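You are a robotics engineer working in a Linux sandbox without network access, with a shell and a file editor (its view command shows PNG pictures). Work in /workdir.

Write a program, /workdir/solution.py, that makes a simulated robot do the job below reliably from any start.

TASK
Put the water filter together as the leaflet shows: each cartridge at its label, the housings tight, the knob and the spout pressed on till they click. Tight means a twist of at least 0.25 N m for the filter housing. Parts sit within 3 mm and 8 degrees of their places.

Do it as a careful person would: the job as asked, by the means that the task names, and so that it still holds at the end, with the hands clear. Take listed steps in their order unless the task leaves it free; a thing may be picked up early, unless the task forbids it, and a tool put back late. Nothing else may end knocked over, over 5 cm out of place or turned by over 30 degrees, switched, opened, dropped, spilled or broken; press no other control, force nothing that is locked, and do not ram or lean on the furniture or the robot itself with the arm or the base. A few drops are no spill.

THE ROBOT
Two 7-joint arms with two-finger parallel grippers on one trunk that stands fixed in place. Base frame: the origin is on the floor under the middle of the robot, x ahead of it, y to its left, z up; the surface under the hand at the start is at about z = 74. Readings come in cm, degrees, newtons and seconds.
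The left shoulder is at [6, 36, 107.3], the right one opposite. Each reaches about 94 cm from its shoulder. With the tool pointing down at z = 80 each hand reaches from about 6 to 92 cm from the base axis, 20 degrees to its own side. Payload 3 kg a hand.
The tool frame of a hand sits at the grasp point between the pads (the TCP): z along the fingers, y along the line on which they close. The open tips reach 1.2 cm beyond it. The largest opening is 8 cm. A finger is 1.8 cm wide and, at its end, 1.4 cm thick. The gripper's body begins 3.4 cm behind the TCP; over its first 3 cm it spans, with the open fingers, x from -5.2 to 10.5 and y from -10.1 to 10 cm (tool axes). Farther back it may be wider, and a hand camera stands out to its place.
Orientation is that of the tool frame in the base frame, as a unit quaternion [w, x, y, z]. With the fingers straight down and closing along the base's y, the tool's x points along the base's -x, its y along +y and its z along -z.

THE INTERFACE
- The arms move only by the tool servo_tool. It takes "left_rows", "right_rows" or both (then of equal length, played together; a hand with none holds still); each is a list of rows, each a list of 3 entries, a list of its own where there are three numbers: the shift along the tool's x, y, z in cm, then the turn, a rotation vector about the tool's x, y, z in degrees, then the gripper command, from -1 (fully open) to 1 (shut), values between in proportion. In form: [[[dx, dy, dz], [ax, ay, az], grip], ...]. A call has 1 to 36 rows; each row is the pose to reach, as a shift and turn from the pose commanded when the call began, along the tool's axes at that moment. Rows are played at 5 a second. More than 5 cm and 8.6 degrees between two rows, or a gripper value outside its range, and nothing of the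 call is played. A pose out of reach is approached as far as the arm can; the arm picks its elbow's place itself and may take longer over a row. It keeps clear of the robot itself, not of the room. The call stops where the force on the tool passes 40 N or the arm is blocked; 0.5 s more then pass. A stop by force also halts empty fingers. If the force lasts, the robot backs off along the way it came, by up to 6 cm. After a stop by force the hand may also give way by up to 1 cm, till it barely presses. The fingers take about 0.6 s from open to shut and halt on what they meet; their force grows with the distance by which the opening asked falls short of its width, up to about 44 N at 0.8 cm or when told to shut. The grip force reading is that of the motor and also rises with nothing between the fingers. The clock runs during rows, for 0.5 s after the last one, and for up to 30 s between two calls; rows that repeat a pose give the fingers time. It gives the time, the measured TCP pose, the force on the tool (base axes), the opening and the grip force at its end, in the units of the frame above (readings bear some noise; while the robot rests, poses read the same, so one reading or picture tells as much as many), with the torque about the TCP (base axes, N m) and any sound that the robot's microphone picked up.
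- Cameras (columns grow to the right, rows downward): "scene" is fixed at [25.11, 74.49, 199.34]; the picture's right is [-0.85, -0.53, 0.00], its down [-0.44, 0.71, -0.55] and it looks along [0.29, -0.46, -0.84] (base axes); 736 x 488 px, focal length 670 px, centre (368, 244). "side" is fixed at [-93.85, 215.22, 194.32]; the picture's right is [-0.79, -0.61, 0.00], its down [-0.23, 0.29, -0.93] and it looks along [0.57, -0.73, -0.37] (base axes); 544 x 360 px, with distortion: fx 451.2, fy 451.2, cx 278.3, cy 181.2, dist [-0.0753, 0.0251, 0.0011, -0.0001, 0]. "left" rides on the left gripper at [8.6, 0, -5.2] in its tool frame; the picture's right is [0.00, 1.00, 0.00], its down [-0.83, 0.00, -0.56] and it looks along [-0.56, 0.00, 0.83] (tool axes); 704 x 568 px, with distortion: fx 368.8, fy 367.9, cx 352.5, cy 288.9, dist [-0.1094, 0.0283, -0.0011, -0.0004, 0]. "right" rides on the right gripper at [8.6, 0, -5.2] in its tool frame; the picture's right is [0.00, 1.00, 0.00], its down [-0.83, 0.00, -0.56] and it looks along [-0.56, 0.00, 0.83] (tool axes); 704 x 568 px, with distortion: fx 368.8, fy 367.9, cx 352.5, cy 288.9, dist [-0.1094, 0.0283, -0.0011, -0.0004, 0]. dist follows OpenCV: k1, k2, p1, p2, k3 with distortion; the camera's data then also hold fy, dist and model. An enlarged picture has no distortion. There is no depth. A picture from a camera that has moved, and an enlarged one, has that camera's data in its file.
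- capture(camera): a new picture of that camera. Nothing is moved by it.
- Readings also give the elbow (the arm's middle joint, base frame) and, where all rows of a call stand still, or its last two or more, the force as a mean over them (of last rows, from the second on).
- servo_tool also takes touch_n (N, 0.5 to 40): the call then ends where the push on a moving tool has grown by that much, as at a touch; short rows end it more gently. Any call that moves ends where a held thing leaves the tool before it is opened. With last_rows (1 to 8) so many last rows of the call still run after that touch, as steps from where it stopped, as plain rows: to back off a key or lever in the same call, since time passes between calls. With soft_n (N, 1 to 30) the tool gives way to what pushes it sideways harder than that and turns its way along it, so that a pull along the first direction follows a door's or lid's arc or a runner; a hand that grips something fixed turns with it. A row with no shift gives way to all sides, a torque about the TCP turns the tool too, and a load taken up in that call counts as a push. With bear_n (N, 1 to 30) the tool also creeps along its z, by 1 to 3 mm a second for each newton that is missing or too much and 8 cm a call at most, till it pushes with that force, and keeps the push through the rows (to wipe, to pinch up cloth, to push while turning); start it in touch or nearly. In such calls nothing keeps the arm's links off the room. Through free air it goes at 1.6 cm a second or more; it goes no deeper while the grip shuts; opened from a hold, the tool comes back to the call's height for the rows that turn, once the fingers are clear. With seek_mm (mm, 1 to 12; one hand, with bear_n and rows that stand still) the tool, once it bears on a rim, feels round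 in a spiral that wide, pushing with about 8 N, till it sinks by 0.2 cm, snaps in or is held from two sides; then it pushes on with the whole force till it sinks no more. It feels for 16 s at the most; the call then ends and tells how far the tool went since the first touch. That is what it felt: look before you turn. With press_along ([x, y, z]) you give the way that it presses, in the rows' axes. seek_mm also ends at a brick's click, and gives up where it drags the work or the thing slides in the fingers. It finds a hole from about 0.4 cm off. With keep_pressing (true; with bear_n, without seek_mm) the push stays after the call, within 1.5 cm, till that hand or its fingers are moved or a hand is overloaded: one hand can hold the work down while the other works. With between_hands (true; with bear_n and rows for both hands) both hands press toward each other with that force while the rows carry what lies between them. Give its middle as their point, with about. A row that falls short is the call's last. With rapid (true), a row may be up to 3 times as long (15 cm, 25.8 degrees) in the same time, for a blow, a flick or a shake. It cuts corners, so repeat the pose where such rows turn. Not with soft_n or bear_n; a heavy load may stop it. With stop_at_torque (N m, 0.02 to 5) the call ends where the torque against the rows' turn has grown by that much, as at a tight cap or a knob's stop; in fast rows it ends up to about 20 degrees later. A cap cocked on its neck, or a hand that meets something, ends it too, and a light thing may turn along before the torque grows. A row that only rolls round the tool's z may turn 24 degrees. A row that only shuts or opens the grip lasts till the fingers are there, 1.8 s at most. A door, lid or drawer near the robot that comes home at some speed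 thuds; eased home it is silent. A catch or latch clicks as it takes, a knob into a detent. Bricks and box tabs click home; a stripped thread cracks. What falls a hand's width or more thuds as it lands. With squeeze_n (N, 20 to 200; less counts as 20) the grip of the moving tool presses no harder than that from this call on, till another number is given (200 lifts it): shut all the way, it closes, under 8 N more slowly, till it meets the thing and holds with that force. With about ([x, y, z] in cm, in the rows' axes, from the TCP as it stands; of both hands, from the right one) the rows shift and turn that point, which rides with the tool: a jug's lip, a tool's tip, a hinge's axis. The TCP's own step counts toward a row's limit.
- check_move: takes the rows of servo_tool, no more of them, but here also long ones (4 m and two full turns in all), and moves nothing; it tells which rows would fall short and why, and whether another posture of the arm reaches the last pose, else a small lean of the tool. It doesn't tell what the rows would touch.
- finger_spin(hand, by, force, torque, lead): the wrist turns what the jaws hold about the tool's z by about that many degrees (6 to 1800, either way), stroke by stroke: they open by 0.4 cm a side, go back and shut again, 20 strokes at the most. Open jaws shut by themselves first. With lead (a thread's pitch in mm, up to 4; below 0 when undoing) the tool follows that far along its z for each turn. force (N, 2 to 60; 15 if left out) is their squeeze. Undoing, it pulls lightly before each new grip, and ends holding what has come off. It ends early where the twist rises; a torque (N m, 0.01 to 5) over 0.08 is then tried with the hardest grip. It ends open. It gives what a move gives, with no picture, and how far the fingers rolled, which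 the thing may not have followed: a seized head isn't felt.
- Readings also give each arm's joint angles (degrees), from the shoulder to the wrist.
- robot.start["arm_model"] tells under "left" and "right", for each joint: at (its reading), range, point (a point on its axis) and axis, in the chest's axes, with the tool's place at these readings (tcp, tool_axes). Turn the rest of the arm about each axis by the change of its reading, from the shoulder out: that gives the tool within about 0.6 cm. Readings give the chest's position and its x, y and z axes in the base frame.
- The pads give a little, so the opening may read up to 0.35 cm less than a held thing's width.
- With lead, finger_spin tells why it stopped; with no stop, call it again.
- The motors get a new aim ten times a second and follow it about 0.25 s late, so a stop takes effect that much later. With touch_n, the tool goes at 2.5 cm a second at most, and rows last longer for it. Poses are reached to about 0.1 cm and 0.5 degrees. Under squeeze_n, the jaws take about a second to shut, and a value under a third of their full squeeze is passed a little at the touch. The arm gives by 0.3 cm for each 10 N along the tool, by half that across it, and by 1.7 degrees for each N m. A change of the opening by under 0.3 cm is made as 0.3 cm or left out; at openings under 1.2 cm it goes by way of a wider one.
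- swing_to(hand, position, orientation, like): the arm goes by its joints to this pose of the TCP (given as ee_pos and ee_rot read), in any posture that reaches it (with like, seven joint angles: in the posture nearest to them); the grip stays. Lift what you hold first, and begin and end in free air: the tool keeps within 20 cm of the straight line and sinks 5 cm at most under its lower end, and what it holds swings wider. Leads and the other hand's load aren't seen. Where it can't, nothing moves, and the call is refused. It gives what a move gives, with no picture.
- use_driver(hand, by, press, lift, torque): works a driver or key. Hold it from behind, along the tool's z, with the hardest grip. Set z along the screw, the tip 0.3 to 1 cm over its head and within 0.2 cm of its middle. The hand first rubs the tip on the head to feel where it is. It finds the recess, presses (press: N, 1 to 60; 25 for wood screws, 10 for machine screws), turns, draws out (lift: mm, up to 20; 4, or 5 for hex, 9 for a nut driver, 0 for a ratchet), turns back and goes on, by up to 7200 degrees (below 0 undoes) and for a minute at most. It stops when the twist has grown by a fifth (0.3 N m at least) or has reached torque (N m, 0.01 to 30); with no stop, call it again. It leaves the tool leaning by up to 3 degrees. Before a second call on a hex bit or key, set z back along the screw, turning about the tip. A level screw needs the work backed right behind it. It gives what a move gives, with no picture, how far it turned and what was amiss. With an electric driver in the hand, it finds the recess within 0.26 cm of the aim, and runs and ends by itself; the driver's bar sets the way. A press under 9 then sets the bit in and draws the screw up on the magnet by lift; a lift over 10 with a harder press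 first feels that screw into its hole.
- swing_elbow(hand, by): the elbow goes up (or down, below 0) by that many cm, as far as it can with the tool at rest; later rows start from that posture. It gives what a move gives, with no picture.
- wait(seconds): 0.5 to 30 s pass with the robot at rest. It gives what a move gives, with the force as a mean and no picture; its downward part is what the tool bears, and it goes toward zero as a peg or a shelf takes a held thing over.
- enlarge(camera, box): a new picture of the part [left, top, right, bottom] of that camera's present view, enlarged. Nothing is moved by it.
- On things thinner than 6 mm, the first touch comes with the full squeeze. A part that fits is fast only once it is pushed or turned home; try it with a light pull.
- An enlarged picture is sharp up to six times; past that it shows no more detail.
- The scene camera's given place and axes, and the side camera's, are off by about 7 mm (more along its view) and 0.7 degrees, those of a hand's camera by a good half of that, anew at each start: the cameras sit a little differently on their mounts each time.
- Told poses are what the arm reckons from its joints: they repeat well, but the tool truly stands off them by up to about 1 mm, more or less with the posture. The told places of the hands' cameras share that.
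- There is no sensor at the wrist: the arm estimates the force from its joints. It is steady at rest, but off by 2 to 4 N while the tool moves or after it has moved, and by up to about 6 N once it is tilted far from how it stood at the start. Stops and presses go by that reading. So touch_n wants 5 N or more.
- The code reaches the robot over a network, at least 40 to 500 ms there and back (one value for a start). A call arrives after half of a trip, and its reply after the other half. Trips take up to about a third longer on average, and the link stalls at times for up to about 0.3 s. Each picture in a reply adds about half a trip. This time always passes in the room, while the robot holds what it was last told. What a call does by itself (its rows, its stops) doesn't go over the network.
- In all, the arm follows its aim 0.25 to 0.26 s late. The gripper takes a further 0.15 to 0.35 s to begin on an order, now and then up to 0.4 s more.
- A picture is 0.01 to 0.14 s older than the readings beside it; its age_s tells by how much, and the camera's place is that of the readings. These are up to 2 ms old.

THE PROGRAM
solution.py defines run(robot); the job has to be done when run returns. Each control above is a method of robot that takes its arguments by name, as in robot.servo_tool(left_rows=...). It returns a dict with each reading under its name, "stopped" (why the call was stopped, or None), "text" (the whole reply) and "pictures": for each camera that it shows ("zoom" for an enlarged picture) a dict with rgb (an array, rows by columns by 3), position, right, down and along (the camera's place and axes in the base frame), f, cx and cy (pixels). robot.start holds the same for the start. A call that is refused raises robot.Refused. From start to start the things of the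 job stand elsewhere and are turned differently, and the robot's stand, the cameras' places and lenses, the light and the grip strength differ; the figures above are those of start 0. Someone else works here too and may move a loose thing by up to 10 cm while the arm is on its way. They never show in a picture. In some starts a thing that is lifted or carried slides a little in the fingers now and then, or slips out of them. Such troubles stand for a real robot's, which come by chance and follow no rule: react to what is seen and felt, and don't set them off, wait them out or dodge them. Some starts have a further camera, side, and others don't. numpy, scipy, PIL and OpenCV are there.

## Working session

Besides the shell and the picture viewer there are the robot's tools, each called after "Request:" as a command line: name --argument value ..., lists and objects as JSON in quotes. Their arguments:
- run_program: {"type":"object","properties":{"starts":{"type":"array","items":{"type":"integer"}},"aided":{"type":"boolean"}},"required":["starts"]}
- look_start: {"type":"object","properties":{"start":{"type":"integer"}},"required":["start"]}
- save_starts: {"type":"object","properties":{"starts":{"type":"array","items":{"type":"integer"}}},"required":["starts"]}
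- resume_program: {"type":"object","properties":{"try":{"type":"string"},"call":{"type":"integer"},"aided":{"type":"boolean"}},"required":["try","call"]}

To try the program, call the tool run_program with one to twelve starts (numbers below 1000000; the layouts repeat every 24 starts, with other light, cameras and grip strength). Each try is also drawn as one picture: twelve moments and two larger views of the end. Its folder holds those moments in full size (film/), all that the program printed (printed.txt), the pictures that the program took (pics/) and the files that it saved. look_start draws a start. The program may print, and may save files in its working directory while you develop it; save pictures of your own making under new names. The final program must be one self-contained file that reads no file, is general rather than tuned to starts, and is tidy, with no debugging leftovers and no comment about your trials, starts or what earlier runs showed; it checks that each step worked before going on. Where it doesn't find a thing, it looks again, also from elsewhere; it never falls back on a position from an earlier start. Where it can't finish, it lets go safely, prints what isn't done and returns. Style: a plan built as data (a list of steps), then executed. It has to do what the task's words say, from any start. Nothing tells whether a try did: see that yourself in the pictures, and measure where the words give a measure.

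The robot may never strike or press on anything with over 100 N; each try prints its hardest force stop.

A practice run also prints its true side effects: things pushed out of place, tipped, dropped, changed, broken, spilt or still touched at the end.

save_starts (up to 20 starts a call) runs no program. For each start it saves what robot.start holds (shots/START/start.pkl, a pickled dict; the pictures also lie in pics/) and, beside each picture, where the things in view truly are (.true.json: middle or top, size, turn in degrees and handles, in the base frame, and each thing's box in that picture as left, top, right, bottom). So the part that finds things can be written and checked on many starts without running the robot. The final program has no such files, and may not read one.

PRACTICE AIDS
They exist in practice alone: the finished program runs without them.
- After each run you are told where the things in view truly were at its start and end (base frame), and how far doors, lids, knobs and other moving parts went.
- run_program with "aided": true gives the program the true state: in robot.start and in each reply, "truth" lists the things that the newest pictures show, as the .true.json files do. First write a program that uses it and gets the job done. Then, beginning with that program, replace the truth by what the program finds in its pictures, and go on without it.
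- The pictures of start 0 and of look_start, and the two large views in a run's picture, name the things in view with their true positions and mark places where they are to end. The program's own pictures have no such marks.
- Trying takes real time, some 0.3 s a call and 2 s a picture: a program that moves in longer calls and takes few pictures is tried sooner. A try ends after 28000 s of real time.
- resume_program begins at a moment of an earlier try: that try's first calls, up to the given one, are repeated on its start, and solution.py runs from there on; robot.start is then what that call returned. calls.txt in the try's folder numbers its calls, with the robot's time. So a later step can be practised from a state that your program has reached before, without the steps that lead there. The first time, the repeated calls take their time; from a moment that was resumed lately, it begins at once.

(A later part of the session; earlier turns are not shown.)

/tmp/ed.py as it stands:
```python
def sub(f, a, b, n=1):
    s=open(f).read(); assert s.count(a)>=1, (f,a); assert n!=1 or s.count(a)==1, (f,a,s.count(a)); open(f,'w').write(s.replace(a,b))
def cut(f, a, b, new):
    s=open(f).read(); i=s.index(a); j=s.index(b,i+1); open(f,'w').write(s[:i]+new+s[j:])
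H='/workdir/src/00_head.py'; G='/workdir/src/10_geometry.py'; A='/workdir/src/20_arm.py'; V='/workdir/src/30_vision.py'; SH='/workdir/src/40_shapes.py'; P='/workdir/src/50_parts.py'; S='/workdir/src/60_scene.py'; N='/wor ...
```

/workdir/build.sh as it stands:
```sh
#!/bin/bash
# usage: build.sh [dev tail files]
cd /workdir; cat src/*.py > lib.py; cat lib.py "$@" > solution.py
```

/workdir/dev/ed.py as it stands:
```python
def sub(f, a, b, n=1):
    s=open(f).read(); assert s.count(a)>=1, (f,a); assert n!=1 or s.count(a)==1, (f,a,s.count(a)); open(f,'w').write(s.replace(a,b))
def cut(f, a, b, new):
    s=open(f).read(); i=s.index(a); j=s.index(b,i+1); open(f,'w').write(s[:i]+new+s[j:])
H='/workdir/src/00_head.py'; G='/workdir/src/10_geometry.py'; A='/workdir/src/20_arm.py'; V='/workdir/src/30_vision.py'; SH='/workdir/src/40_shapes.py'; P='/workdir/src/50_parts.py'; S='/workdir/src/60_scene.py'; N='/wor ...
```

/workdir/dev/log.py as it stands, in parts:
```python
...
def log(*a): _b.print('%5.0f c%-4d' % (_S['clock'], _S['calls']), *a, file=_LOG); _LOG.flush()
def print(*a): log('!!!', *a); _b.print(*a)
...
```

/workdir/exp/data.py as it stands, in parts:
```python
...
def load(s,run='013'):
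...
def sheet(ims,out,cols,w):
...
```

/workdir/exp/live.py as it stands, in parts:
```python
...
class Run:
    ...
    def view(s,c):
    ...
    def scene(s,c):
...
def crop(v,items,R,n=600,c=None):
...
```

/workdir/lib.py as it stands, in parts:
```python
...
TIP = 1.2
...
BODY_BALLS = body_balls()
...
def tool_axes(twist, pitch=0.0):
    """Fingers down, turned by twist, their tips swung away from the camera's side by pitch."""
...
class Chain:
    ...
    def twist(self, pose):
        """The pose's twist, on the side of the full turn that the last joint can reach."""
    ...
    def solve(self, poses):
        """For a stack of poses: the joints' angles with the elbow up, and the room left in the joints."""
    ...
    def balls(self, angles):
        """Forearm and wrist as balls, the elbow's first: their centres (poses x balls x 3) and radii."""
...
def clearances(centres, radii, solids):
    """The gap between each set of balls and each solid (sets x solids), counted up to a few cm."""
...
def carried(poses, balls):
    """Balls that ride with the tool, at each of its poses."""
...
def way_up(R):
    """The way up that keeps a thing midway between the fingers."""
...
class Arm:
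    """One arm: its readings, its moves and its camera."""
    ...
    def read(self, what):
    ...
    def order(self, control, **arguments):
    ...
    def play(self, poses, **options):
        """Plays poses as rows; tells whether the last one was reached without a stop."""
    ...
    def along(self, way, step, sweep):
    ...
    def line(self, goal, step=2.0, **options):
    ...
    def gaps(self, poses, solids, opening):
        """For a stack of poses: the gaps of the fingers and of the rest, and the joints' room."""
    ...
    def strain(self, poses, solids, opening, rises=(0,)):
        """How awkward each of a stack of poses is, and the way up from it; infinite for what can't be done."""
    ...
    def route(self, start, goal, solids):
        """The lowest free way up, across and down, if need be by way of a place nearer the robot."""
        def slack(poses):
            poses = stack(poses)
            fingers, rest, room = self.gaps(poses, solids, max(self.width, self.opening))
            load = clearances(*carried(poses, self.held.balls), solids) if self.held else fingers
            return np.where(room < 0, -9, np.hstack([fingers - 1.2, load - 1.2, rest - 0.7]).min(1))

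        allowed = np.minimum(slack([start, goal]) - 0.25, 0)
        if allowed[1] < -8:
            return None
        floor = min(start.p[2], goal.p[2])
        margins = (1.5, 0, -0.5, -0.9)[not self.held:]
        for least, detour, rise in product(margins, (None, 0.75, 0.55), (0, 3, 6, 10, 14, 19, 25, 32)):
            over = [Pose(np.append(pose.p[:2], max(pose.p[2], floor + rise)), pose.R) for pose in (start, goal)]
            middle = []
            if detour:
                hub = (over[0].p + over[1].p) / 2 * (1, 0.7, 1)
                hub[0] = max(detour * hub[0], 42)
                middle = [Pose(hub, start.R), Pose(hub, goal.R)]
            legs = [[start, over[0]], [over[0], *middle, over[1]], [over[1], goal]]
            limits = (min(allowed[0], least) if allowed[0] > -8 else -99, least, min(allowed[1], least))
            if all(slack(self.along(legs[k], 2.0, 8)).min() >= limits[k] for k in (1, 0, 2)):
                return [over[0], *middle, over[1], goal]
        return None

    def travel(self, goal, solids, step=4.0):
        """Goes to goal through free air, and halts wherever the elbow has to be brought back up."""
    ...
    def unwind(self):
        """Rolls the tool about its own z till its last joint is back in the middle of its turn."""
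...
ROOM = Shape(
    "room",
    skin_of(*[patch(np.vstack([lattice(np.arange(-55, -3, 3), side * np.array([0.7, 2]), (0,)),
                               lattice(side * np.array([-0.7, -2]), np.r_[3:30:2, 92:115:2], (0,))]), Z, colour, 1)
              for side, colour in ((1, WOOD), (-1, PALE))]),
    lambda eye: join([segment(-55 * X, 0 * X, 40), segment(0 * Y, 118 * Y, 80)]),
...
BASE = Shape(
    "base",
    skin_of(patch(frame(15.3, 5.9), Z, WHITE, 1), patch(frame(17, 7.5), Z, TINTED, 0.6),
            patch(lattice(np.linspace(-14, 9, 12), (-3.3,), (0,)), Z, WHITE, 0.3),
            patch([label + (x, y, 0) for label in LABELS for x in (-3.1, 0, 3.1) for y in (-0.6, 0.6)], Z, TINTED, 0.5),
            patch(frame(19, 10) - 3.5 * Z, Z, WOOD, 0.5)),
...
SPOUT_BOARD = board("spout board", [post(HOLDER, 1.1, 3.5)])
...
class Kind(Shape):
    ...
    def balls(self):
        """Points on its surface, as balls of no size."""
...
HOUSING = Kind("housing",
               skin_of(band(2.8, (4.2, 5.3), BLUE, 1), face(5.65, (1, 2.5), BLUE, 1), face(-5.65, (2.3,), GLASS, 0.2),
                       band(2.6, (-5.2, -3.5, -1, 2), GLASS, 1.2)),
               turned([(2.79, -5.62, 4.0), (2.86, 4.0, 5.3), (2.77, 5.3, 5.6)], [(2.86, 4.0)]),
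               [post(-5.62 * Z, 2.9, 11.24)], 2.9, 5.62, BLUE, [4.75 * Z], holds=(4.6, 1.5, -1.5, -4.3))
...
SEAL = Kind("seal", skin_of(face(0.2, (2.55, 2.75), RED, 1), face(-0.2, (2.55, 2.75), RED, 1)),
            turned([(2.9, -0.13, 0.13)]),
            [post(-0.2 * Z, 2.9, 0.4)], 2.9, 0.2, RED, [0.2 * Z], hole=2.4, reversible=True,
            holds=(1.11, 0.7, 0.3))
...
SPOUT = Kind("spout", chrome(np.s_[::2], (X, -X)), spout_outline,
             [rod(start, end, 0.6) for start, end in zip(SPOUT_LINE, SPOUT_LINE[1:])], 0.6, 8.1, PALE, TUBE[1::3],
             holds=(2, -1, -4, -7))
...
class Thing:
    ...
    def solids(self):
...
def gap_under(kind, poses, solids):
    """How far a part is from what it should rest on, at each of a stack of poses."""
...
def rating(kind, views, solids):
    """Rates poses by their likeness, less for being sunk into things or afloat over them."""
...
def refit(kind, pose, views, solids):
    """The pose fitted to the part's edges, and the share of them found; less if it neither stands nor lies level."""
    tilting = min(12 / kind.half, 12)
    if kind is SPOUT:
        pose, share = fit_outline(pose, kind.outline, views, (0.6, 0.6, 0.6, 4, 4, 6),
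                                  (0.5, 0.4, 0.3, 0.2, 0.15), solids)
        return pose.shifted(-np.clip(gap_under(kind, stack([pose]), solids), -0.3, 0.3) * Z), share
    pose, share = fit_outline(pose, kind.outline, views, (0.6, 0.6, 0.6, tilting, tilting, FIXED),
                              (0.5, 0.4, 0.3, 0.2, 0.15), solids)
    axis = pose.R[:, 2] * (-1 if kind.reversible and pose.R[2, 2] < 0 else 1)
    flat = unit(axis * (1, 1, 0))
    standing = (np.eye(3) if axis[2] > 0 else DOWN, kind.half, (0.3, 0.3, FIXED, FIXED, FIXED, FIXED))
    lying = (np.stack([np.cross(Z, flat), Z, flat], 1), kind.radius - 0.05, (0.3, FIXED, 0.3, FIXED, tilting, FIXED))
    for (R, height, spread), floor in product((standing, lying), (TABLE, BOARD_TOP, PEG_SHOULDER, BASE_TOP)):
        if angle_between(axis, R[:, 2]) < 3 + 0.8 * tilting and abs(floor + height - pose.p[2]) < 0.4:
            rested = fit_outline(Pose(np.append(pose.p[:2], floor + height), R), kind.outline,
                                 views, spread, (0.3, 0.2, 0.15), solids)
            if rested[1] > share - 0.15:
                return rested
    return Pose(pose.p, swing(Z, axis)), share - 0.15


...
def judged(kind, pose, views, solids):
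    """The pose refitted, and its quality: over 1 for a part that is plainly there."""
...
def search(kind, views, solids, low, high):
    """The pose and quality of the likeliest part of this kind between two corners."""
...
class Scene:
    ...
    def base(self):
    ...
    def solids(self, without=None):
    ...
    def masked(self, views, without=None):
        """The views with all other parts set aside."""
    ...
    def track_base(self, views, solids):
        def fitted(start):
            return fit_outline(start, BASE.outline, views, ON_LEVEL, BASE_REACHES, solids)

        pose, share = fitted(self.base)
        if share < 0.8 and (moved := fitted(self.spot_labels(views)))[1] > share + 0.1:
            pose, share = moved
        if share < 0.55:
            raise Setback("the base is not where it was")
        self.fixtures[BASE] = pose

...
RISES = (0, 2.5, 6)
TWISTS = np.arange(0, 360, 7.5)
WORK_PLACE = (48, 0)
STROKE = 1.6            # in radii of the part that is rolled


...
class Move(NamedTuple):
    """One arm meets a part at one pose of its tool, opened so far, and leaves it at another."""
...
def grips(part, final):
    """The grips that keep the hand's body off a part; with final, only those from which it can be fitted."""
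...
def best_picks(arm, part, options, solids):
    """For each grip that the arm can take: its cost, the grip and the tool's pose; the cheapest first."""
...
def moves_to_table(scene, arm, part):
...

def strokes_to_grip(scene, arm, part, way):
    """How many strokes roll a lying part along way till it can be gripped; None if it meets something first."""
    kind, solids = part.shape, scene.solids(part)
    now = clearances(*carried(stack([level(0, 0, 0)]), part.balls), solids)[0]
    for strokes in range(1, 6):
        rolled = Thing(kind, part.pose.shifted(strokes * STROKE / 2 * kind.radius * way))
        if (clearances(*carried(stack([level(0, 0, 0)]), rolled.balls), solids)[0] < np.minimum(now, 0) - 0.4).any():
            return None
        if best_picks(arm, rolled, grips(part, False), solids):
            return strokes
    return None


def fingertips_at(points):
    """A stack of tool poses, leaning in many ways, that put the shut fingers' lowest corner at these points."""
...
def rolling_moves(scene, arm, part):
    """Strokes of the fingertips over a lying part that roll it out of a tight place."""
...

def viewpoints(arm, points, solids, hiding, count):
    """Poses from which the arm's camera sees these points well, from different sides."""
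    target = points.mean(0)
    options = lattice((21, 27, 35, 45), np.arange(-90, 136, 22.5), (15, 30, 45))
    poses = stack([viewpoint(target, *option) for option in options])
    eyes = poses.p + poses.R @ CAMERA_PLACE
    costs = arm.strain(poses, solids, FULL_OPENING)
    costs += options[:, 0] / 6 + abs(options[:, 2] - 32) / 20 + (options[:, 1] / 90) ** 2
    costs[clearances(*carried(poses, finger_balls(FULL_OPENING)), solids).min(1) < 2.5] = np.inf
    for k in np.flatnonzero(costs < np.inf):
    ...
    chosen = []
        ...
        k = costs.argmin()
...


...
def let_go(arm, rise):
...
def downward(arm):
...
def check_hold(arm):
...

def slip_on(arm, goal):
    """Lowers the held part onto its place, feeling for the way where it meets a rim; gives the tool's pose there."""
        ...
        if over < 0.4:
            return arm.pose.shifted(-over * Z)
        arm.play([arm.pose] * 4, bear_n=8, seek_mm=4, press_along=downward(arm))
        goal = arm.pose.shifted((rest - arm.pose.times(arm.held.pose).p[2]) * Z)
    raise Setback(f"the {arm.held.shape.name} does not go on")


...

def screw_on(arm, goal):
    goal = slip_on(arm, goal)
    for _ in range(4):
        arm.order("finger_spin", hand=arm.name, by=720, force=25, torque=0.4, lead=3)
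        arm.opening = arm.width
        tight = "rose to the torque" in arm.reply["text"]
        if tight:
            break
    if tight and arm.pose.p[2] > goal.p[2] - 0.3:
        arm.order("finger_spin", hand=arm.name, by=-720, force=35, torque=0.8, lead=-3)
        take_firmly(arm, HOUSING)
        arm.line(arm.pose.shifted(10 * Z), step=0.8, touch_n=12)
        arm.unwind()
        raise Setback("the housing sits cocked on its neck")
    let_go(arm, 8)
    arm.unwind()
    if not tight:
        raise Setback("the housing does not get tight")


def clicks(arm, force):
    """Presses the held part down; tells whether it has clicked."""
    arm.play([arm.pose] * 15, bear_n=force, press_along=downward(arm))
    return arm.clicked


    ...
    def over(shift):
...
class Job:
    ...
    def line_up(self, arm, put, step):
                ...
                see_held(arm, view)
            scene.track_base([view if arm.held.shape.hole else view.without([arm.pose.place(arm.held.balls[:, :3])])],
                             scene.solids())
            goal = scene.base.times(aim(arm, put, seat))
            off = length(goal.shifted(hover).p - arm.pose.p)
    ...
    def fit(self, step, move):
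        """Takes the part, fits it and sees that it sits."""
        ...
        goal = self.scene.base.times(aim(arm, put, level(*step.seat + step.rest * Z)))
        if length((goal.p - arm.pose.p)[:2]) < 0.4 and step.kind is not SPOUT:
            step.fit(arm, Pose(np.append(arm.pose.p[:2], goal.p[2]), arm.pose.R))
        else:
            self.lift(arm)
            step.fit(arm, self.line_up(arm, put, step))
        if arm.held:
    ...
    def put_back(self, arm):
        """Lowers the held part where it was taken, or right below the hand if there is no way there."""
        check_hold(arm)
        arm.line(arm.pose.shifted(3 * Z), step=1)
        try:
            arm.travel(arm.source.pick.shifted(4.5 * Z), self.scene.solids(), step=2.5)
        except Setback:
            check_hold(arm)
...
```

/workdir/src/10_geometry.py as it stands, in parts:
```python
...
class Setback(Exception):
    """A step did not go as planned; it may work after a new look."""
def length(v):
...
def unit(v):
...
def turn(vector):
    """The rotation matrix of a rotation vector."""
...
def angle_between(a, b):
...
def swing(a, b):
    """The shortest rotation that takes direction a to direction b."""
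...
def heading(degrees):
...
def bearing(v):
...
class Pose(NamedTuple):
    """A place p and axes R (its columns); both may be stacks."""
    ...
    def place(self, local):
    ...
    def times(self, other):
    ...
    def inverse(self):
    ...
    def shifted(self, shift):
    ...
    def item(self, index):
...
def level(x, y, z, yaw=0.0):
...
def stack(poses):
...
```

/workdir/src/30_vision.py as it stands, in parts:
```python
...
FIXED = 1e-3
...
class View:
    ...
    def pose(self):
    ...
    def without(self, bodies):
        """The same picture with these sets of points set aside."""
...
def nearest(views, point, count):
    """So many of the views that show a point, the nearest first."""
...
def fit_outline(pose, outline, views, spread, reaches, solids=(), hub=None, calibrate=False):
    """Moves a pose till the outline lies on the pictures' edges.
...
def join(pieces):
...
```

```bash
cd /workdir && export OMP_NUM_THREADS=1 && ls runs/037_start21/film | head -20; cat > exp/t51.py <<'E'
import sys; sys.path.insert(0,'/workdir/exp')
from live import *
r=Run('037_start21')
cs=[c for c in r.M if 579<c<=614]
sc=r.scene([c for c in r.M if c>614][0])
print({k.name:(p.p,round(bearing(p.R[:,0]))) for k,p in sc.fixtures.items()})
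h=[p for p in sc.loose if p.shape is HOUSING][0]; print(h.pose)
vs=nearest([r.view(c) for c in cs],h.pose.p,2)
sheet([crop(v,[(HOUSING,h.pose),(ROOM,sc.fixtures[ROOM]),(SPOUT_BOARD,sc.fixtures[SPOUT_BOARD])],22,600) for v in vs],'v/a.jpg',2,600)
E
python exp/t51.py; ls exp | tr '\n' ' '; sed -n 1,25p exp/t43.py
```

```text
00_0s.png
01_57s.png
02_94s.png
03_187s.png
04_296s.png
05_410s.png
06_628s.png
07_841s.png
08_1041s.png
09_1301s.png
10_1541s.png
11_1854s.png
{'base': (array([72.07, -2.23, 77.5 ]), -94), 'room': (array([108.08, -61.3 ,  74.  ]), 0), 'leaflet': (array([86.54, -2.81, 74.  ]), -83), 'seal board': (array([70.27, 30.77, 75.2 ]), -86), 'spout board': (array([ 71.29, -33.48,  75.2 ]), -90)}
Pose(p=array([ 68.45, -59.35,  76.85]), R=array([[-0.02, -0.  , -1.  ],
       [-1.  ,  0.  ,  0.02],
       [ 0.  ,  1.  , -0.  ]]))
cal.pkl corners.py data.py e12.py e13.py fitbase.py fitbase2.py geo.py hand.py head.py live.py none1_11.pkl none1_3.pkl none2_13.pkl none2_15.pkl none2_2.pkl none2_20.pkl none2_3.pkl none2_4.pkl o1.txt o2.txt pick.py t10.py t11.py t12.py t13.py t14.py t2.py t20.py t21.py t22.py t23.py t24.py t25.py t26.py t27.py t28.py t29.py t3.py t30.py t31.py t32.py t33.py t34.py t35.py t36.py t37.py t38.py t4.py t40.py t41.py t42.py t43.py t44.py t45.py t46.py t47.py t48.py t5.py t50.py t51.py t6.py t7.py t8.py t9.py t_base.py t_col.py t_crop.py t_crop2.py world24.pkl world25.pkl world26.pkl world27.pkl world28.pkl world29.pkl world30.pkl world31.pkl world32.pkl world33.pkl world34.pkl world35.pkl import sys; sys.path.insert(0,'/workdir/exp')
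from live import *
class Rb: start=pickle.load(open('/workdir/shots/4/start.pkl','rb'))
r=Run('031_start76'); arm=Arm(Rb,'right')
def dbg(start,goal,solids):
    def slack(poses):
        poses=stack(poses); fingers,rest,room=arm.gaps(poses,solids,max(arm.width,arm.opening))
        load=clearances(*carried(poses,arm.held.balls),solids) if arm.held else fingers
        return np.c_[fingers.min(1),fingers.argmin(1),load.min(1),load.argmin(1),rest.min(1),rest.argmin(1),room]
    print(slack([start,goal]))
    for rise in (0,3,10,19):
        floor=min(start.p[2],goal.p[2]); over=[Pose(np.append(p.p[:2],max(p.p[2],floor+rise)),p.R) for p in (start,goal)]
        for leg in ([start,over[0]],over,[over[1],goal]):
            s=slack(arm.along(leg,2,8)); print(rise,s[:,0].min().round(2),s[:,2].min().round(2),s[:,4].min().round(2),s[s[:,4].argmin(),5],s[:,6].min().round())
    print(arm.route(start,goal,solids) is not None)
sc=r.scene(823); part=[p for p in sc.loose if p.shape is COLLAR][0]; part.pose=level(52.49,-39.31,74.7)
m=min(moves_to_seat(sc,arm,part,sc.base.times(level(*SOCKET+.8*Z))),key=lambda m:m.cost); print(arm.chain.twist(m.pick))
arm.opening=m.opening; dbg(Pose(*r.M[823]['pose']),m.pick.shifted(6*way_up(m.pick.R)),sc.solids())
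sc=r.scene(987); part=[p for p in sc.loose if p.shape is SPOUT][0]
m=min(moves_to_seat(sc,arm,part,sc.base.times(level(*SOCKET+8.2*Z))),key=lambda m:m.cost); print(arm.chain.twist(m.pick),m.cost)
arm.held=Thing(SPOUT,m.pick.inverse().times(part.pose)); sc.loose.remove(part); arm.opening=0; arm.reply=dict(Rb.start,right_gripper_width=1.15)
dbg(m.pick.shifted(4.5*Z),m.put.shifted(3.6*Z),sc.solids())
```

View /workdir/v/a.jpg

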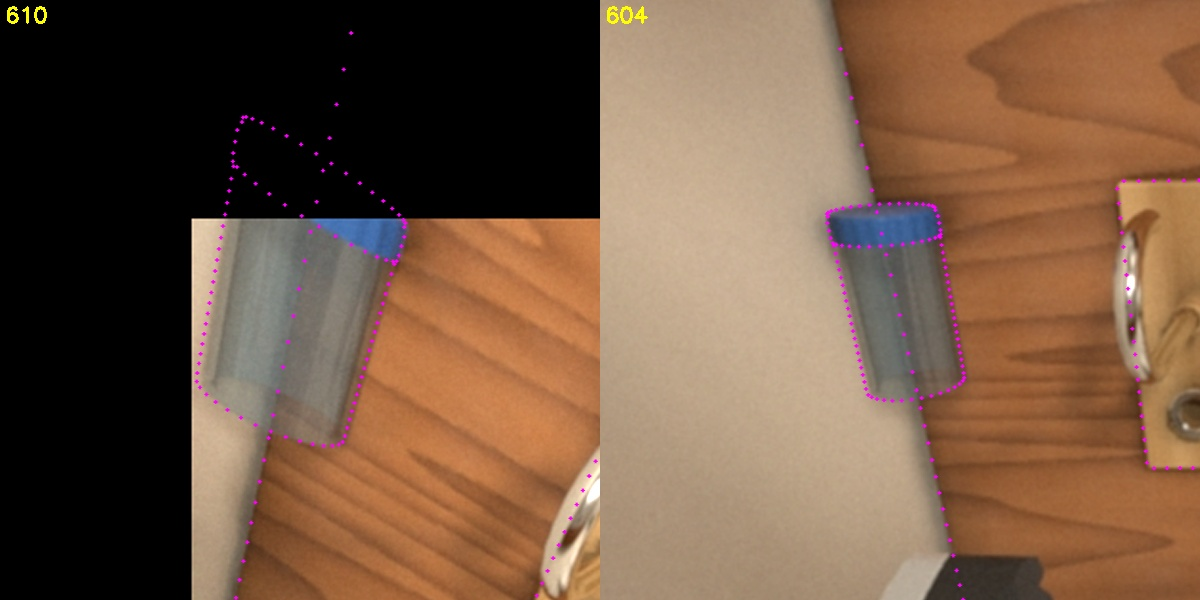

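```bash
cd /workdir && export OMP_NUM_THREADS=1 && cat > exp/t52.py <<'E'
import sys; sys.path.insert(0,'/workdir/exp')
from live import *
import time
class Rb: start=pickle.load(open('/workdir/shots/4/start.pkl','rb'))
r=Run('037_start21'); arm=Arm(Rb,'right')
sc=r.scene([c for c in r.M if c>614][0]); u,_,vt=np.linalg.svd(sc.base.R); sc.fixtures[BASE]=Pose(sc.base.p,u@vt)
part=[p for p in sc.loose if p.shape is HOUSING][0]; kind=HOUSING; solids=sc.solids(part)
print([(p.shape.name,p.pose.p) for p in sc.loose])
way=unit(np.cross(Z,part.pose.R[:,2])); way*=np.sign(way[1])
for d in (0,2.3,4.6,7,9.3,11.6,14):
    t=Thing(kind,part.pose.shifted(d*way)); t0=time.time()
    pk=best_picks(arm,t,grips(part,False),solids); print(d,len(pk),[(round(c,1),round(arm.chain.twist(p)),round(angle_between(p.R[:,2],-Z))) for c,g,p in pk[:3]], clearances(*carried(stack([level(0,0,0)]),t.balls),solids)[0][1:].min(), time.time()-t0)
print(strokes_to_grip(sc,arm,part,way))
axis=part.pose.R[:,2]
picks = fingertips_at(part.pose.p + kind.radius * (0.95 * Z - 0.3 * way) + np.outer((-0.4, 0, 0.4), kind.half * axis))
f,rest,room=arm.gaps(picks,solids,0)
print((f.min(1)>0).sum(),(rest.min(1)>0).sum(),(room>4).sum(),((f.min(1)>0)&(rest.min(1)>0)&(room>4)).sum())
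for rs in ((0,),(0,2.5),RISES): print(rs,(arm.strain(picks,solids,0,rs)<np.inf).sum())
print(rolling_moves(sc,arm,part))
E
python exp/t52.py
```

```text
[('housing', array([ 68.45, -59.35,  76.85])), ('knob', array([ 58.34, -21.69,  75.43])), ('spout', array([ 69.16, -41.11,  83.3 ])), ('collar', array([ 76.53, -41.4 ,  75.9 ]))]
0 0 [] -0.18473072323506656 0.33953166007995605
2.3 0 [] -0.049988207188324196 0.33997654914855957
4.6 0 [] -0.049987787755728874 0.29463648796081543
7 4 [(np.float64(7.5), -4, 25), (np.float64(9.6), 176, 25), (np.float64(10.9), -2, 18)] -0.049987350086933446 0.2713305950164795
9.3 10 [(np.float64(2.8), -1, 10), (np.float64(5.1), -1, 20), (np.float64(5.6), 179, 10)] -0.04998693065434168 0.2584950923919678
11.6 12 [(np.float64(1.8), -1, 10), (np.float64(4.0), -1, 20), (np.float64(4.5), 179, 10)] -0.049986511221746355 0.25882577896118164
14 12 [(np.float64(2.1), 0, 12), (np.float64(4.8), 0, 21), (np.float64(5.2), 179, 10)] -0.3386887653790912 0.2689056396484375
3
500 13 1732 0
(0,) 0
(0, 2.5) 0
(0, 2.5, 6) 0
[]
```

```bash
cd /workdir && export OMP_NUM_THREADS=1 && cat >> exp/t52.py <<'E'
import collections
angles,room=arm.chain.solve(picks)
b=clearances(*carried(picks,BODY_BALLS),solids); fa=clearances(*arm.chain.balls(angles),solids)
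print('fingers',np.sort(f.min(1))[::-1][[0,100,500,1000]], collections.Counter(f.argmin(1)).most_common(4))
print('body',(b.min(1)>0).sum(),collections.Counter(b.argmin(1)).most_common(4),'fore',(fa.min(1)>0).sum(),collections.Counter(fa.argmin(1)).most_common(4))
sc_=np.minimum(np.minimum(f.min(1),rest.min(1)),np.where(room>4,9,-9))
for k in np.argsort(-sc_)[:10]: print(picks.p[k],picks.R[k][:,2],picks.R[k][:,0],f[k].min().round(2),b[k].min().round(2),b[k].argmin(),fa[k].min().round(2),fa[k].argmin(),room[k].round())
for i in (1,2,3): print(i,solids[i])
E
python exp/t52.py | tail -18 | cut -c1-260
```

```text
(0, 2.5) 0
(0, 2.5, 6) 0
[]
fingers [ 0.87  0.59 -0.01 -0.46] [(np.int64(11), 2664)]
body 24 [(np.int64(11), 2649), (np.int64(37), 9), (np.int64(36), 5), (np.int64(38), 1)] fore 285 [(np.int64(11), 2496), (np.int64(37), 60), (np.int64(39), 46), (np.int64(40), 26)]
[ 70.   -60.26  81.47] [-0.   -0.77 -0.64] [-0.5   0.56 -0.66] -0.06 0.08 11 1.2 39 19.0
[ 65.9  -60.1   81.57] [-0.38 -0.66 -0.64] [-0.39  0.75 -0.54] 0.49 0.42 11 -0.64 38 27.0
[ 65.6  -59.83  81.47] [-0.38 -0.66 -0.64] [-0.15  0.73 -0.66] 0.59 0.62 11 -0.64 38 11.0
[ 67.75 -60.21  81.47] [-0.   -0.77 -0.64] [-0.5   0.56 -0.66] -0.01 -0.66 37 2.86 39 17.0
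[ 66.25 -60.31  81.58] [-0.38 -0.66 -0.64] [-0.59  0.71 -0.38] 0.01 0.13 11 -0.73 38 42.0
[ 65.28 -60.44  81.26] [-0.   -0.57 -0.82] [-0.26  0.79 -0.55] -0.05 -0.75 11 -0.62 11 13.0
[ 67.53 -60.49  81.26] [-0.   -0.57 -0.82] [-0.26  0.79 -0.55] -0.1 -0.8 11 -0.52 11 16.0
[ 66.86 -60.17  81.47] [-0.   -0.77 -0.64] [-0.5  -0.56  0.66] 0.03 -0.82 11 3.56 40 45.0
[ 69.78 -60.53  81.26] [-0.   -0.57 -0.82] [-0.26  0.79 -0.55] -0.15 -0.85 11 -0.41 11 18.0
[ 69.1  -60.21  81.47] [-0.   -0.77 -0.64] [-0.5  -0.56  0.66] -0.02 -0.87 11 1.82 39 46.0
1 Cylinder(centre=array([ 74.75, -14.96,  78.3 ]), axis=array([-0., -0.,  1.]), radius=0.4, half=0.8)
2 Cylinder(centre=array([ 68.36, -14.49,  78.6 ]), axis=array([-0., -0.,  1.]), radius=1.08, half=1.1)
3 Cylinder(centre=array([72.95,  9.74, 78.15]), axis=array([-0., -0.,  1.]), radius=2.33, half=0.65)
```

```bash
cd /workdir && export OMP_NUM_THREADS=1 && python - <<'E'
exec(open('dev/ed.py').read())
sub(N,'''STROKE = 1.6            # in radii of the part that is rolled
''','''ROLL_STARTS = (-0.3, 0, 0.2)        # where a stroke meets a lying part: how many radii ahead of its top
ROLL_END = 0.5
''')
cut(N,'def strokes_to_grip','def viewpoints','''def roll_to_grip(scene, arm, part, way):
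    """How far a lying part has to roll along way till it can be gripped; None if it meets something first."""
    def gaps(thing):
        return clearances(*carried(stack([level(0, 0, 0)]), thing.balls), solids)[0]

    kind, solids = part.shape, scene.solids(part)
    for distance in 0.8 * kind.radius * np.arange(1, 6):
        rolled = Thing(kind, part.pose.shifted(distance * way))
        if (gaps(rolled) < np.minimum(gaps(part), 0) - 0.4).any():
            return None
        if best_picks(arm, rolled, grips(part, False), solids):
            return distance
    return None


def fingertips_at(points, solids):
    """The stack of tool poses that put the shut fingers' lowest corner at these points and keep the hand free."""
    leans = [0 * Z] + [lean * heading(side) for lean in (20, 35, 45, 55) for side in range(0, 360, 20)]
    turns = np.array([turn(lean) @ tool_axes(twist) for lean, twist in product(leans, TWISTS[::2])])
    corners = (turns @ (np.tanh(-10 * turns[:, 2]) * (0.9, 1.3, TIP))[..., None])[..., 0]
    poses = Pose(np.vstack([point - corners for point in points]), np.tile(turns, (len(points), 1, 1)))
    near = [solid for solid in solids if solid.distance(points).min() < 25]
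    return poses.item(clearances(*carried(poses, BODY_BALLS), near).min(1) > 0)


def rolling_moves(scene, arm, part):
    """Strokes of the fingertips over a lying part that roll it out of a tight place."""
    kind, axis, solids, found = part.shape, part.pose.R[:, 2], scene.solids(part), []
    if kind.half < 2 or kind is SPOUT or abs(axis[2]) > 0.3:
        return found
    for way in np.outer((1, -1), unit(np.cross(Z, axis))):
        distance = roll_to_grip(scene, arm, part, way)
        for start, off in product(ROLL_STARTS, (0, 0.4, 0.75)) if distance else ():
            top = part.pose.p + kind.radius * (np.sqrt(1 - start ** 2) * Z + start * way)
            picks = fingertips_at(top + np.outer(np.unique((-off, off)), kind.half * axis), solids)
            puts = picks.shifted(2 * (ROLL_END - start) * kind.radius * way)
            costs = arm.strain(picks, solids, 0, RISES) + 2 * abs(picks.R[:, :, 1] @ way)
            live = costs < np.inf
            if live.any():
                costs[live] += arm.strain(puts.item(live), solids, 0, RISES)
                k = costs.argmin()
                if costs[k] < np.inf:
                    found.append(Move(costs[k] + 2 * distance, arm, part, 0, picks.item(k), puts.item(k)))
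                    break
    return found


''')
E
./build.sh; cat > exp/t53.py <<'E'
import sys; sys.path.insert(0,'/workdir/exp')
from live import *
import time
class Rb: start=pickle.load(open('/workdir/shots/4/start.pkl','rb'))
arm=Arm(Rb,'right')
def fix(sc):
    u,_,vt=np.linalg.svd(sc.base.R); sc.fixtures[BASE]=Pose(sc.base.p,u@vt); return sc
def show(m): return 'c%.0f tw%d lean%d st%.1f'%(m.cost,arm.chain.twist(m.pick),angle_between(m.pick.R[:,2],-Z),length(m.put.p-m.pick.p))
r=Run('037_start21'); sc=fix(r.scene([c for c in r.M if c>614][0])); part=[p for p in sc.loose if p.shape is HOUSING][0]
t=time.time(); print([(show(m),m.pick.p) for m in rolling_moves(sc,arm,part)],time.time()-t)
for s in map(int,sys.argv[1:]):
    r=Run('037_start%d'%s); sc=fix(r.scene([c for c,m in r.M.items() if len(m['fitted'])==8][-1]))
    sc.loose=[p for p in sc.loose if p.shape is not HOUSING]; wall=sc.fixtures[ROOM].p[1]; out=[]
    for x,gap in product((58,66,74,82,90),(1.95,4)):
        part=Thing(HOUSING,Pose(np.array([x,wall+gap,76.85]),np.stack([-Y,Z,-X],1))); sc.loose.append(part); t=time.time()
        ms=moves_to_table(sc,arm,part); tag='T'
        if not ms: ms=rolling_moves(sc,arm,part); tag='R'
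        out.append('%d/%.0f %s %s (%.0fs)'%(x,gap,tag,show(min(ms,key=lambda m:m.cost)) if ms else 'NONE',time.time()-t)); sc.loose.remove(part)
    print(s,'wall %.0f'%wall,' | '.join(out))
E
(python exp/t53.py 21 14 > v/o1.txt &  python exp/t53.py 20 12 > v/o2.txt; wait); cat v/o1.txt; tail -2 v/o2.txt
```

```text
[('c21 tw-75 lean34 st2.9', array([ 67.55, -59.62,  81.41]))] 2.4120922088623047
21 wall -61 58/2 R c22 tw59 lean55 st4.6 (2s) | 58/4 R c14 tw44 lean55 st4.6 (1s) | 66/2 R c23 tw-75 lean34 st2.9 (2s) | 66/4 R c26 tw-104 lean35 st4.6 (2s) | 74/2 R c24 tw-89 lean45 st4.6 (2s) | 74/4 R c14 tw-90 lean35 st4.6 (1s) | 82/2 R c25 tw-90 lean45 st4.6 (2s) | 82/4 R c16 tw-75 lean34 st4.6 (1s) | 90/2 R c33 tw-89 lean35 st1.7 (3s) | 90/4 R c28 tw-89 lean35 st4.6 (2s)
14 wall -71 58/2 R c23 tw59 lean55 st4.6 (1s) | 58/4 R c16 tw30 lean55 st4.6 (1s) | 66/2 R c22 tw45 lean55 st2.9 (3s) | 66/4 R c24 tw-104 lean35 st4.6 (1s) | 74/2 R c23 tw-89 lean35 st2.9 (3s) | 74/4 R c17 tw-104 lean35 st4.6 (1s) | 82/2 R c25 tw-90 lean35 st1.7 (5s) | 82/4 R c17 tw-90 lean35 st4.6 (2s) | 90/2 R NONE (3s) | 90/4 R c28 tw-105 lean35 st1.7 (5s)
20 wall -56 58/2 R c21 tw59 lean55 st4.6 (2s) | 58/4 R c14 tw45 lean55 st4.6 (1s) | 66/2 R c24 tw-59 lean45 st2.9 (3s) | 66/4 R c16 tw-89 lean45 st4.6 (2s) | 74/2 R c21 tw-75 lean45 st4.6 (2s) | 74/4 R c13 tw-75 lean35 st4.6 (1s) | 82/2 R c25 tw-90 lean45 st4.6 (1s) | 82/4 R c13 tw-75 lean34 st4.6 (1s) | 90/2 R c28 tw-75 lean35 st2.9 (2s) | 90/4 R c21 tw-75 lean35 st4.6 (1s)
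12 wall -66 58/2 R c26 tw-75 lean45 st4.6 (1s) | 58/4 R c14 tw-75 lean35 st4.6 (1s) | 66/2 R c30 tw-75 lean34 st2.9 (3s) | 66/4 R c26 tw45 lean55 st4.6 (3s) | 74/2 R c21 tw-75 lean34 st2.9 (3s) | 74/4 R c15 tw-89 lean35 st4.6 (1s) | 82/2 R c30 tw-104 lean35 st2.9 (2s) | 82/4 R c15 tw-90 lean35 st4.6 (2s) | 90/2 R NONE (4s) | 90/4 R NONE (5s)
```

```bash
cd /workdir && export OMP_NUM_THREADS=1 && cat >> exp/live.py <<'E'
_scene=Run.scene
def _fixed(s,c):
    sc=_scene(s,c)
    if BASE in sc.fixtures: u,_,vt=np.linalg.svd(sc.base.R); sc.fixtures[BASE]=Pose(sc.base.p,u@vt)
    return sc
Run.scene=_fixed
class Rb: start=pickle.load(open('/workdir/shots/4/start.pkl','rb'))
E
cat > exp/t54.py <<'E'
import sys; sys.path.insert(0,'/workdir/exp')
from live import *
r=Run('037_start13'); ims=[]
for c in (597,651):
    cs=[k for k in r.M if k<=c][-2:]; sc=r.scene(c); part=min([p for p in sc.loose if p.shape is HOUSING],key=lambda p:length(p.pose.p-(82,-41,77)))
    vs=sc.masked([r.view(k) for k in cs],part); solids=sc.solids(part); print(cs,part.pose.p,part.tilt)
    a=search(HOUSING,vs,solids,part.pose.p-6,part.pose.p+6); b=judged(HOUSING,part.pose,vs,solids)
    for p,q in (a,b): print(p.p,angle_between(p.R[:,2],Z).round(1),'q',round(q,2),'share',fit_outline(p,HOUSING.outline,vs,[FIXED]*6,(0.15,),solids)[1].round(2),'rate',rating(HOUSING,vs,solids)(stack([p])),'gap',gap_under(HOUSING,stack([p]),solids))
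    if c==597: ims+=[crop(v,[(HOUSING,p),(SPOUT_BOARD,sc.fixtures[SPOUT_BOARD])],9,420) for p,_ in (a,b) for v in vs]
sheet(ims,'v/a.jpg',4,420)
E
python exp/t54.py; for s in 16 22 14 17 18; do grep -B4 '!!!.*\(housing\|seal\|collar\) is not where' runs/037_start$s/log.txt | grep "move\|confirm\|track\|!!!" | sed 's/  */ /g' | cut -c1-150; done
```

```text
[594, 597] [ 82.08 -41.38  77.63] 98.60058282063446
[ 82.06 -41.82  76.85] 90.0 q 1.28 share 0.44 rate [0.84] gap [-0.34]
[ 81.93 -41.51  77.62] 97.9 q 1.28 share 0.54 rate [0.89] gap [-0.03]
[648, 651] [ 82.16 -41.55  77.51] 98.49429118786978
[ 82.02 -41.96  76.85] 90.0 q 1.32 share 0.48 rate [0.83] gap [-0.34]
[ 81.99 -41.52  77.49] 96.6 q 1.29 share 0.54 rate [0.89] gap [-0.13]
 809 c486 track housing [ 77.33 -32.28 78.05] tilt 90 0.4s
 809 c486 move set_down right housing [ 77.33 -32.28 78.05] cost 6.1 pick[tw 16 lean 33] put[tw -15 lean 59] [45. 0. 84.22] 1.8s
 817 c490 fit confirm housing [490] share 0.08 moved [-0.01 -0.04 0. ] [ 0. -0. 0.58] at [ 77.32 -32.32 78.05] 
 817 c490 !!! housing tight on neck 2: the housing is not where it was
 1130 c540 move fit 1 left housing [47.92 -0.01 79.62] cost 0.0 pick[tw 0 lean 0] put[tw 1 lean 0] [68.57 16.04 88.89] 0.3s
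 1150 c550 !!! housing tight on neck 1: the housing is not where it was
 281 c178 move fit 2 left seal [53.91 25.43 74.2 ] cost 8.2 pick[tw -45 lean 0] put[tw 24 lean 0] [72. -5.58 81.71] 0.4s
 289 c185 !!! seal round neck 2: the seal is not where it was
 550 c327 move fit 1 right seal [52.33 21.56 74.2 ] cost 5.5 pick[tw 0 lean 0] put[tw -2 lean 0] [67.17 9.45 81.71] 0.4s
 568 c339 !!! seal round neck 1: the seal is not where it was
 3602 c1172 move fit t right collar [ 54.83 -24.72 74.7 ] cost 3.3 pick[tw 15 lean 19] put[tw -61 lean 20] [ 63.08 -13.78 79.2 ] 0.4s
 3610 c1178 track collar [ 54.84 -24.71 74.7 ] tilt 0 0.2s
 3610 c1178 move fit t right collar [ 54.84 -24.71 74.7 ] cost 3.3 pick[tw 14 lean 19] put[tw -61 lean 20] [ 63.08 -13.78 79.2 ] 0.4s
 3615 c1181 fit confirm collar [1181] share 0.07 moved [0.22 0.01 0. ] [ 0. -0. 0.] at [ 55.07 -24.7 74.7 ] 
 3615 c1181 !!! collar over the socket: the collar is not where it was
```

View /workdir/v/a.jpg

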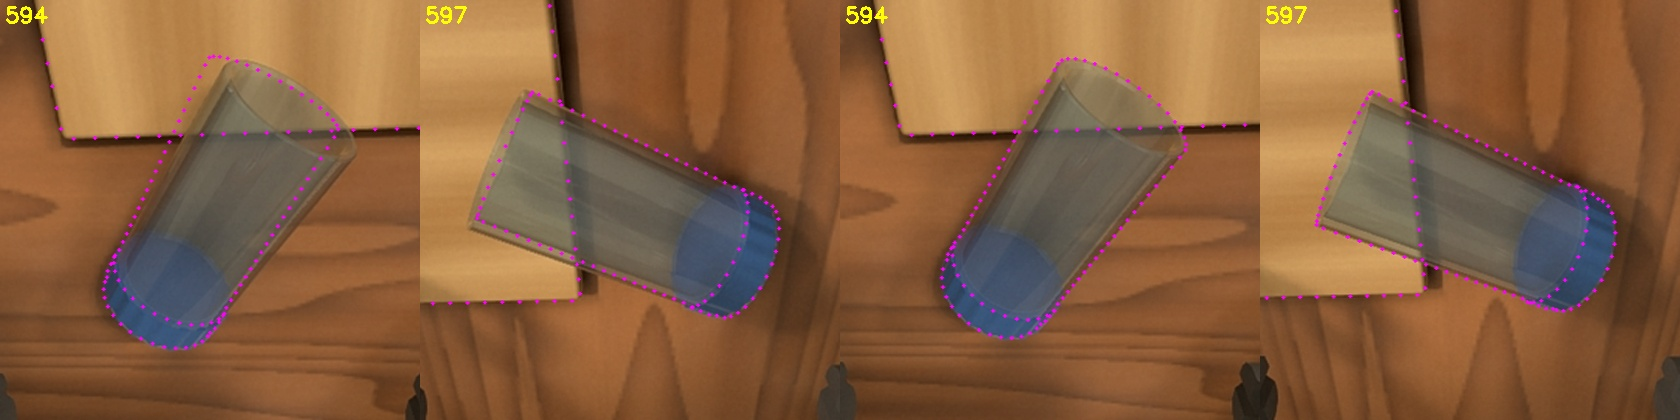

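```bash
cd /workdir && export OMP_NUM_THREADS=1 && python - <<'E'
exec(open('dev/ed.py').read())
sub(P,'''    return Pose(pose.p, swing(Z, axis)), share - 0.15
''','''    propped = kind.half > 2 and abs(axis[2]) < 0.25
    return Pose(pose.p, swing(Z, axis)), share - (0.05 if propped else 0.15)
''')
sub(S,'''        if share < 0.55:
            raise Setback("the base is not where it was")
''','''        if share < (0.4 if length(pose.p - self.base.p) < 0.4 else 0.55):
            raise Setback("the base is not where it was")
''')
sub(J,'''            scene.track_base([view if arm.held.shape.hole else view.without([arm.pose.place(arm.held.balls[:, :3])])],
                             scene.solids())
''','''            if arm.held.shape is not SEAL:
                view = view.without([arm.pose.place(arm.held.balls[:, :3])])
            scene.track_base([view], scene.solids())
''')
sub(J,'''        if length((goal.p - arm.pose.p)[:2]) < 0.4 and step.kind is not SPOUT:
            step.fit(arm, Pose(np.append(arm.pose.p[:2], goal.p[2]), arm.pose.R))
''','''        if length((goal.p - arm.pose.p)[:2]) < 0.4 and step.kind is not SPOUT:
            goal = Pose(np.append(arm.pose.p[:2], goal.p[2]), arm.pose.R)
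            arm.line(goal.shifted(0.7 * Z), step=0.15, touch_n=6)
            step.fit(arm, goal)
''')
sub(J,'''        """Lowers the held part where it was taken, or right below the hand if there is no way there."""
        check_hold(arm)
        arm.line(arm.pose.shifted(3 * Z), step=1)
        try:
            arm.travel(arm.source.pick.shifted(4.5 * Z), self.scene.solids(), step=2.5)
''','''        """Lowers the held part where it was taken, or right below the hand if it is fast or there is no way there."""
        check_hold(arm)
        try:
            if not arm.line(arm.pose.shifted(3 * Z), step=0.4, touch_n=8):
                raise Setback(f"the {arm.held.shape.name} is fast")
            arm.travel(arm.source.pick.shifted(4.5 * Z), self.scene.solids(), step=2.5)
''')
sub(F,'''def slip_on(arm, goal):''','''def feel_round(arm):
    """Lets the held part find its way off the rim on which it stands."""
    arm.play([arm.pose] * 4, bear_n=8, seek_mm=4, press_along=downward(arm))


def slip_on(arm, goal):''')
sub(F,'''            return arm.pose.shifted(-over * Z)
        arm.play([arm.pose] * 4, bear_n=8, seek_mm=4, press_along=downward(arm))
''','''            return arm.pose.shifted(-over * Z)
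        feel_round(arm)
''')
cut(F,'def screw_on','def clicks','''def screw_on(arm, goal):
    """Sets the housing on the start of its thread and turns it till the twist rises; the hand has to sink with it."""
    goal = slip_on(arm, goal)
    if arm.pose.p[2] > goal.p[2] + 0.12:
        feel_round(arm)
    fault = "the housing does not get tight"
    for spins in range(3):
        arm.order("finger_spin", hand=arm.name, by=720, force=25, torque=0.4, lead=3)
        sunk = goal.p[2] - arm.pose.p[2]
        if "rose to the torque" in arm.reply["text"]:
            fault = None
            if spins == 0 and sunk < 0.3:
                fault = "the housing sits cocked on its neck"
                arm.order("finger_spin", hand=arm.name, by=-900, force=35, torque=0.8, lead=-3)
            break
        if sunk < -0.15:
            break
    let_go(arm, 8)
    arm.unwind()
    if fault:
        raise Setback(fault)


''')
E
./build.sh; cat > exp/t55.py <<'E'
import sys; sys.path.insert(0,'/workdir/exp')
from live import *
arm=Arm(Rb,'right')
def dbg(start,goal,solids):
    def slack(poses):
        poses=stack(poses); fingers,rest,room=arm.gaps(poses,solids,max(arm.width,arm.opening))
        load=clearances(*carried(poses,arm.held.balls),solids) if arm.held else fingers
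        return np.c_[fingers.min(1),fingers.argmin(1),load.min(1),load.argmin(1),rest.min(1),rest.argmin(1),room]
    print(slack([start,goal]))
    for rise in (0,6,14,25):
        floor=min(start.p[2],goal.p[2]); over=[Pose(np.append(p.p[:2],max(p.p[2],floor+rise)),p.R) for p in (start,goal)]
        o=[]
        for leg in ([start,over[0]],over,[over[1],goal]):
            s=slack(arm.along(leg,2,8)); o.append('f%.1f l%.1f r%.1f/%d room%d'%(s[:,0].min(),s[:,2].min(),s[:,4].min(),s[s[:,4].argmin(),5],s[:,6].min()))
        print(rise,' | '.join(o))
    w=arm.route(start,goal,solids); print(w and [p.p for p in w])
for run,c,at in (('037_start13',367,(72,-54,77)),('037_start21',423,(91,-29,77))):
    r=Run(run); sc=r.scene([k for k in r.M if k>c][0]); part=min(sc.loose,key=lambda p:length(p.pose.p-at)); arm.held=None
    m=min(moves_to_table(sc,arm,part),key=lambda m:m.cost); print(m.cost,arm.chain.twist(m.pick),arm.chain.twist(m.put),m.put.p)
    arm.held=Thing(HOUSING,m.pick.inverse().times(part.pose)); sc.loose.remove(part); arm.opening=0; arm.reply=dict(Rb.start,right_gripper_width=5.7)
    dbg(m.pick.shifted(2.5*way_up(m.pick.R)),m.put.shifted(3.5*Z),sc.solids())
E
python exp/t55.py; grep -h "check_move" runs/037_start13/log.txt runs/037_start21/log.txt | awk '{c=substr($2,2)+0; if(c==375||c==431) print}' | sed 's/  */ /g' | cut -c1-330
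```

```text
11.33404392324975 133.37110380028727 105.0 [44.81  0.73 78.39]
[[ 3.48 22.    1.71 22.    0.98 11.   31.31]
 [ 5.    0.    3.5   9.    3.37 44.   48.36]]
0 f3.5 l1.7 r1.0/11 room31 | f0.8 l-0.8 r-2.5/38 room37 | f5.0 l3.5 r3.4/44 room48
6 f5.0 l3.6 r0.9/11 room31 | f-0.6 l-0.4 r-1.3/37 room40 | f5.0 l3.5 r2.5/44 room48
14 f5.0 l3.6 r0.9/11 room29 | f2.2 l-0.2 r-4.6/44 room37 | f5.0 l3.5 r-3.2/44 room48
25 f5.0 l3.5 r0.7/11 room16 | f5.0 l5.0 r-4.7/44 room27 | f5.0 l3.5 r-4.7/44 room48
None
22.57846394458626 105.02204464381023 89.99999999999997 [48.   -1.36 77.69]
[[ 2.91  9.    0.59 12.    1.68 12.   21.61]
 [ 5.    0.    3.52  9.    5.    0.   31.56]]
0 f2.9 l0.6 r1.7/12 room21 | f0.2 l-0.7 r-1.5/29 room18 | f5.0 l3.5 r5.0/0 room31
6 f4.9 l0.1 r1.8/12 room23 | f3.0 l-0.1 r0.6/12 room22 | f5.0 l3.5 r5.0/0 room31
14 f4.9 l0.1 r1.8/12 room23 | f5.0 l3.8 r2.4/12 room29 | f5.0 l3.5 r5.0/0 room31
25 f4.8 l0.1 r1.8/12 room20 | f5.0 l5.0 r5.0/0 room27 | f5.0 l3.5 r5.0/0 room31
None
```

```bash
cd /workdir && export OMP_NUM_THREADS=1 && python - <<'E'
exec(open('dev/ed.py').read())
sub(A,'load - 1.2, rest - 0.7','load - 0.95, rest - 0.7')
sub(A,'''        for least, detour, rise in product(margins, (None, 0.75, 0.55), (0, 3, 6, 10, 14, 19, 25, 32)):
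            over = [Pose(np.append(pose.p[:2], max(pose.p[2], floor + rise)), pose.R) for pose in (start, goal)]
            middle = []
            if detour:
                hub = (over[0].p + over[1].p) / 2 * (1, 0.7, 1)
                hub[0] = max(detour * hub[0], 42)
                middle = [Pose(hub, start.R), Pose(hub, goal.R)]
''','''        ways = [(detour, rise, rise) for detour, rise in product((None, 0.75, 0.55), (0, 3, 6, 10, 14, 19, 25, 32))]
        for least, (detour, *rises) in product(margins, ways + list(product((0.75, 0.55), (14, 19, 25), (6,)))):
            over = [Pose(np.append(pose.p[:2], max(pose.p[2], floor + rise)), pose.R)
                    for pose, rise in zip((start, goal), rises)]
            middle = []
            if detour:
                x, y, _ = (start.p + goal.p) / 2
                middle = [Pose(np.array([max(detour * x, 42), 0.7 * y, pose.p[2]]), pose.R) for pose in over]
''')
E
./build.sh; python exp/t55.py | grep -v "^[0-9]* f"
```

```text
11.33404392324975 133.37110380028727 105.0 [44.81  0.73 78.39]
[[ 3.48 22.    1.71 22.    0.98 11.   31.31]
 [ 5.    0.    3.5   9.    3.37 44.   48.36]]
[array([ 71.47, -53.16,  99.07]), array([ 43.61, -18.35,  99.07]), array([ 43.61, -18.35,  86.07]), array([44.81,  0.73, 86.07]), array([44.81,  0.73, 81.89])]
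22.57846394458626 105.02204464381023 89.99999999999997 [48.   -1.36 77.69]
[[ 2.91  9.    0.59 12.    1.68 12.   21.61]
 [ 5.    0.    3.52  9.    5.    0.   31.56]]
[array([ 90.21, -31.07,  89.89]), array([48.  , -1.36, 89.89]), array([48.  , -1.36, 81.19])]
```

```bash
cd /workdir && cat > dev/t_housing.py <<'E'


# ===== test: housings only, with injected offsets =====
_count = [0]
def _screw(arm, goal):
    _count[0] += 1
    off = {1: 0.25 * X, 2: -0.35 * Y}.get(_count[0], 0 * X)
    log('INJECT', off)
    return screw_on(arm, goal.shifted(off))
PLAN = [step._replace(fit=_screw) for step in PLAN if step.kind is HOUSING]
E
./build.sh dev/log.py dev/t_housing.py
```

```text
(no output)
```

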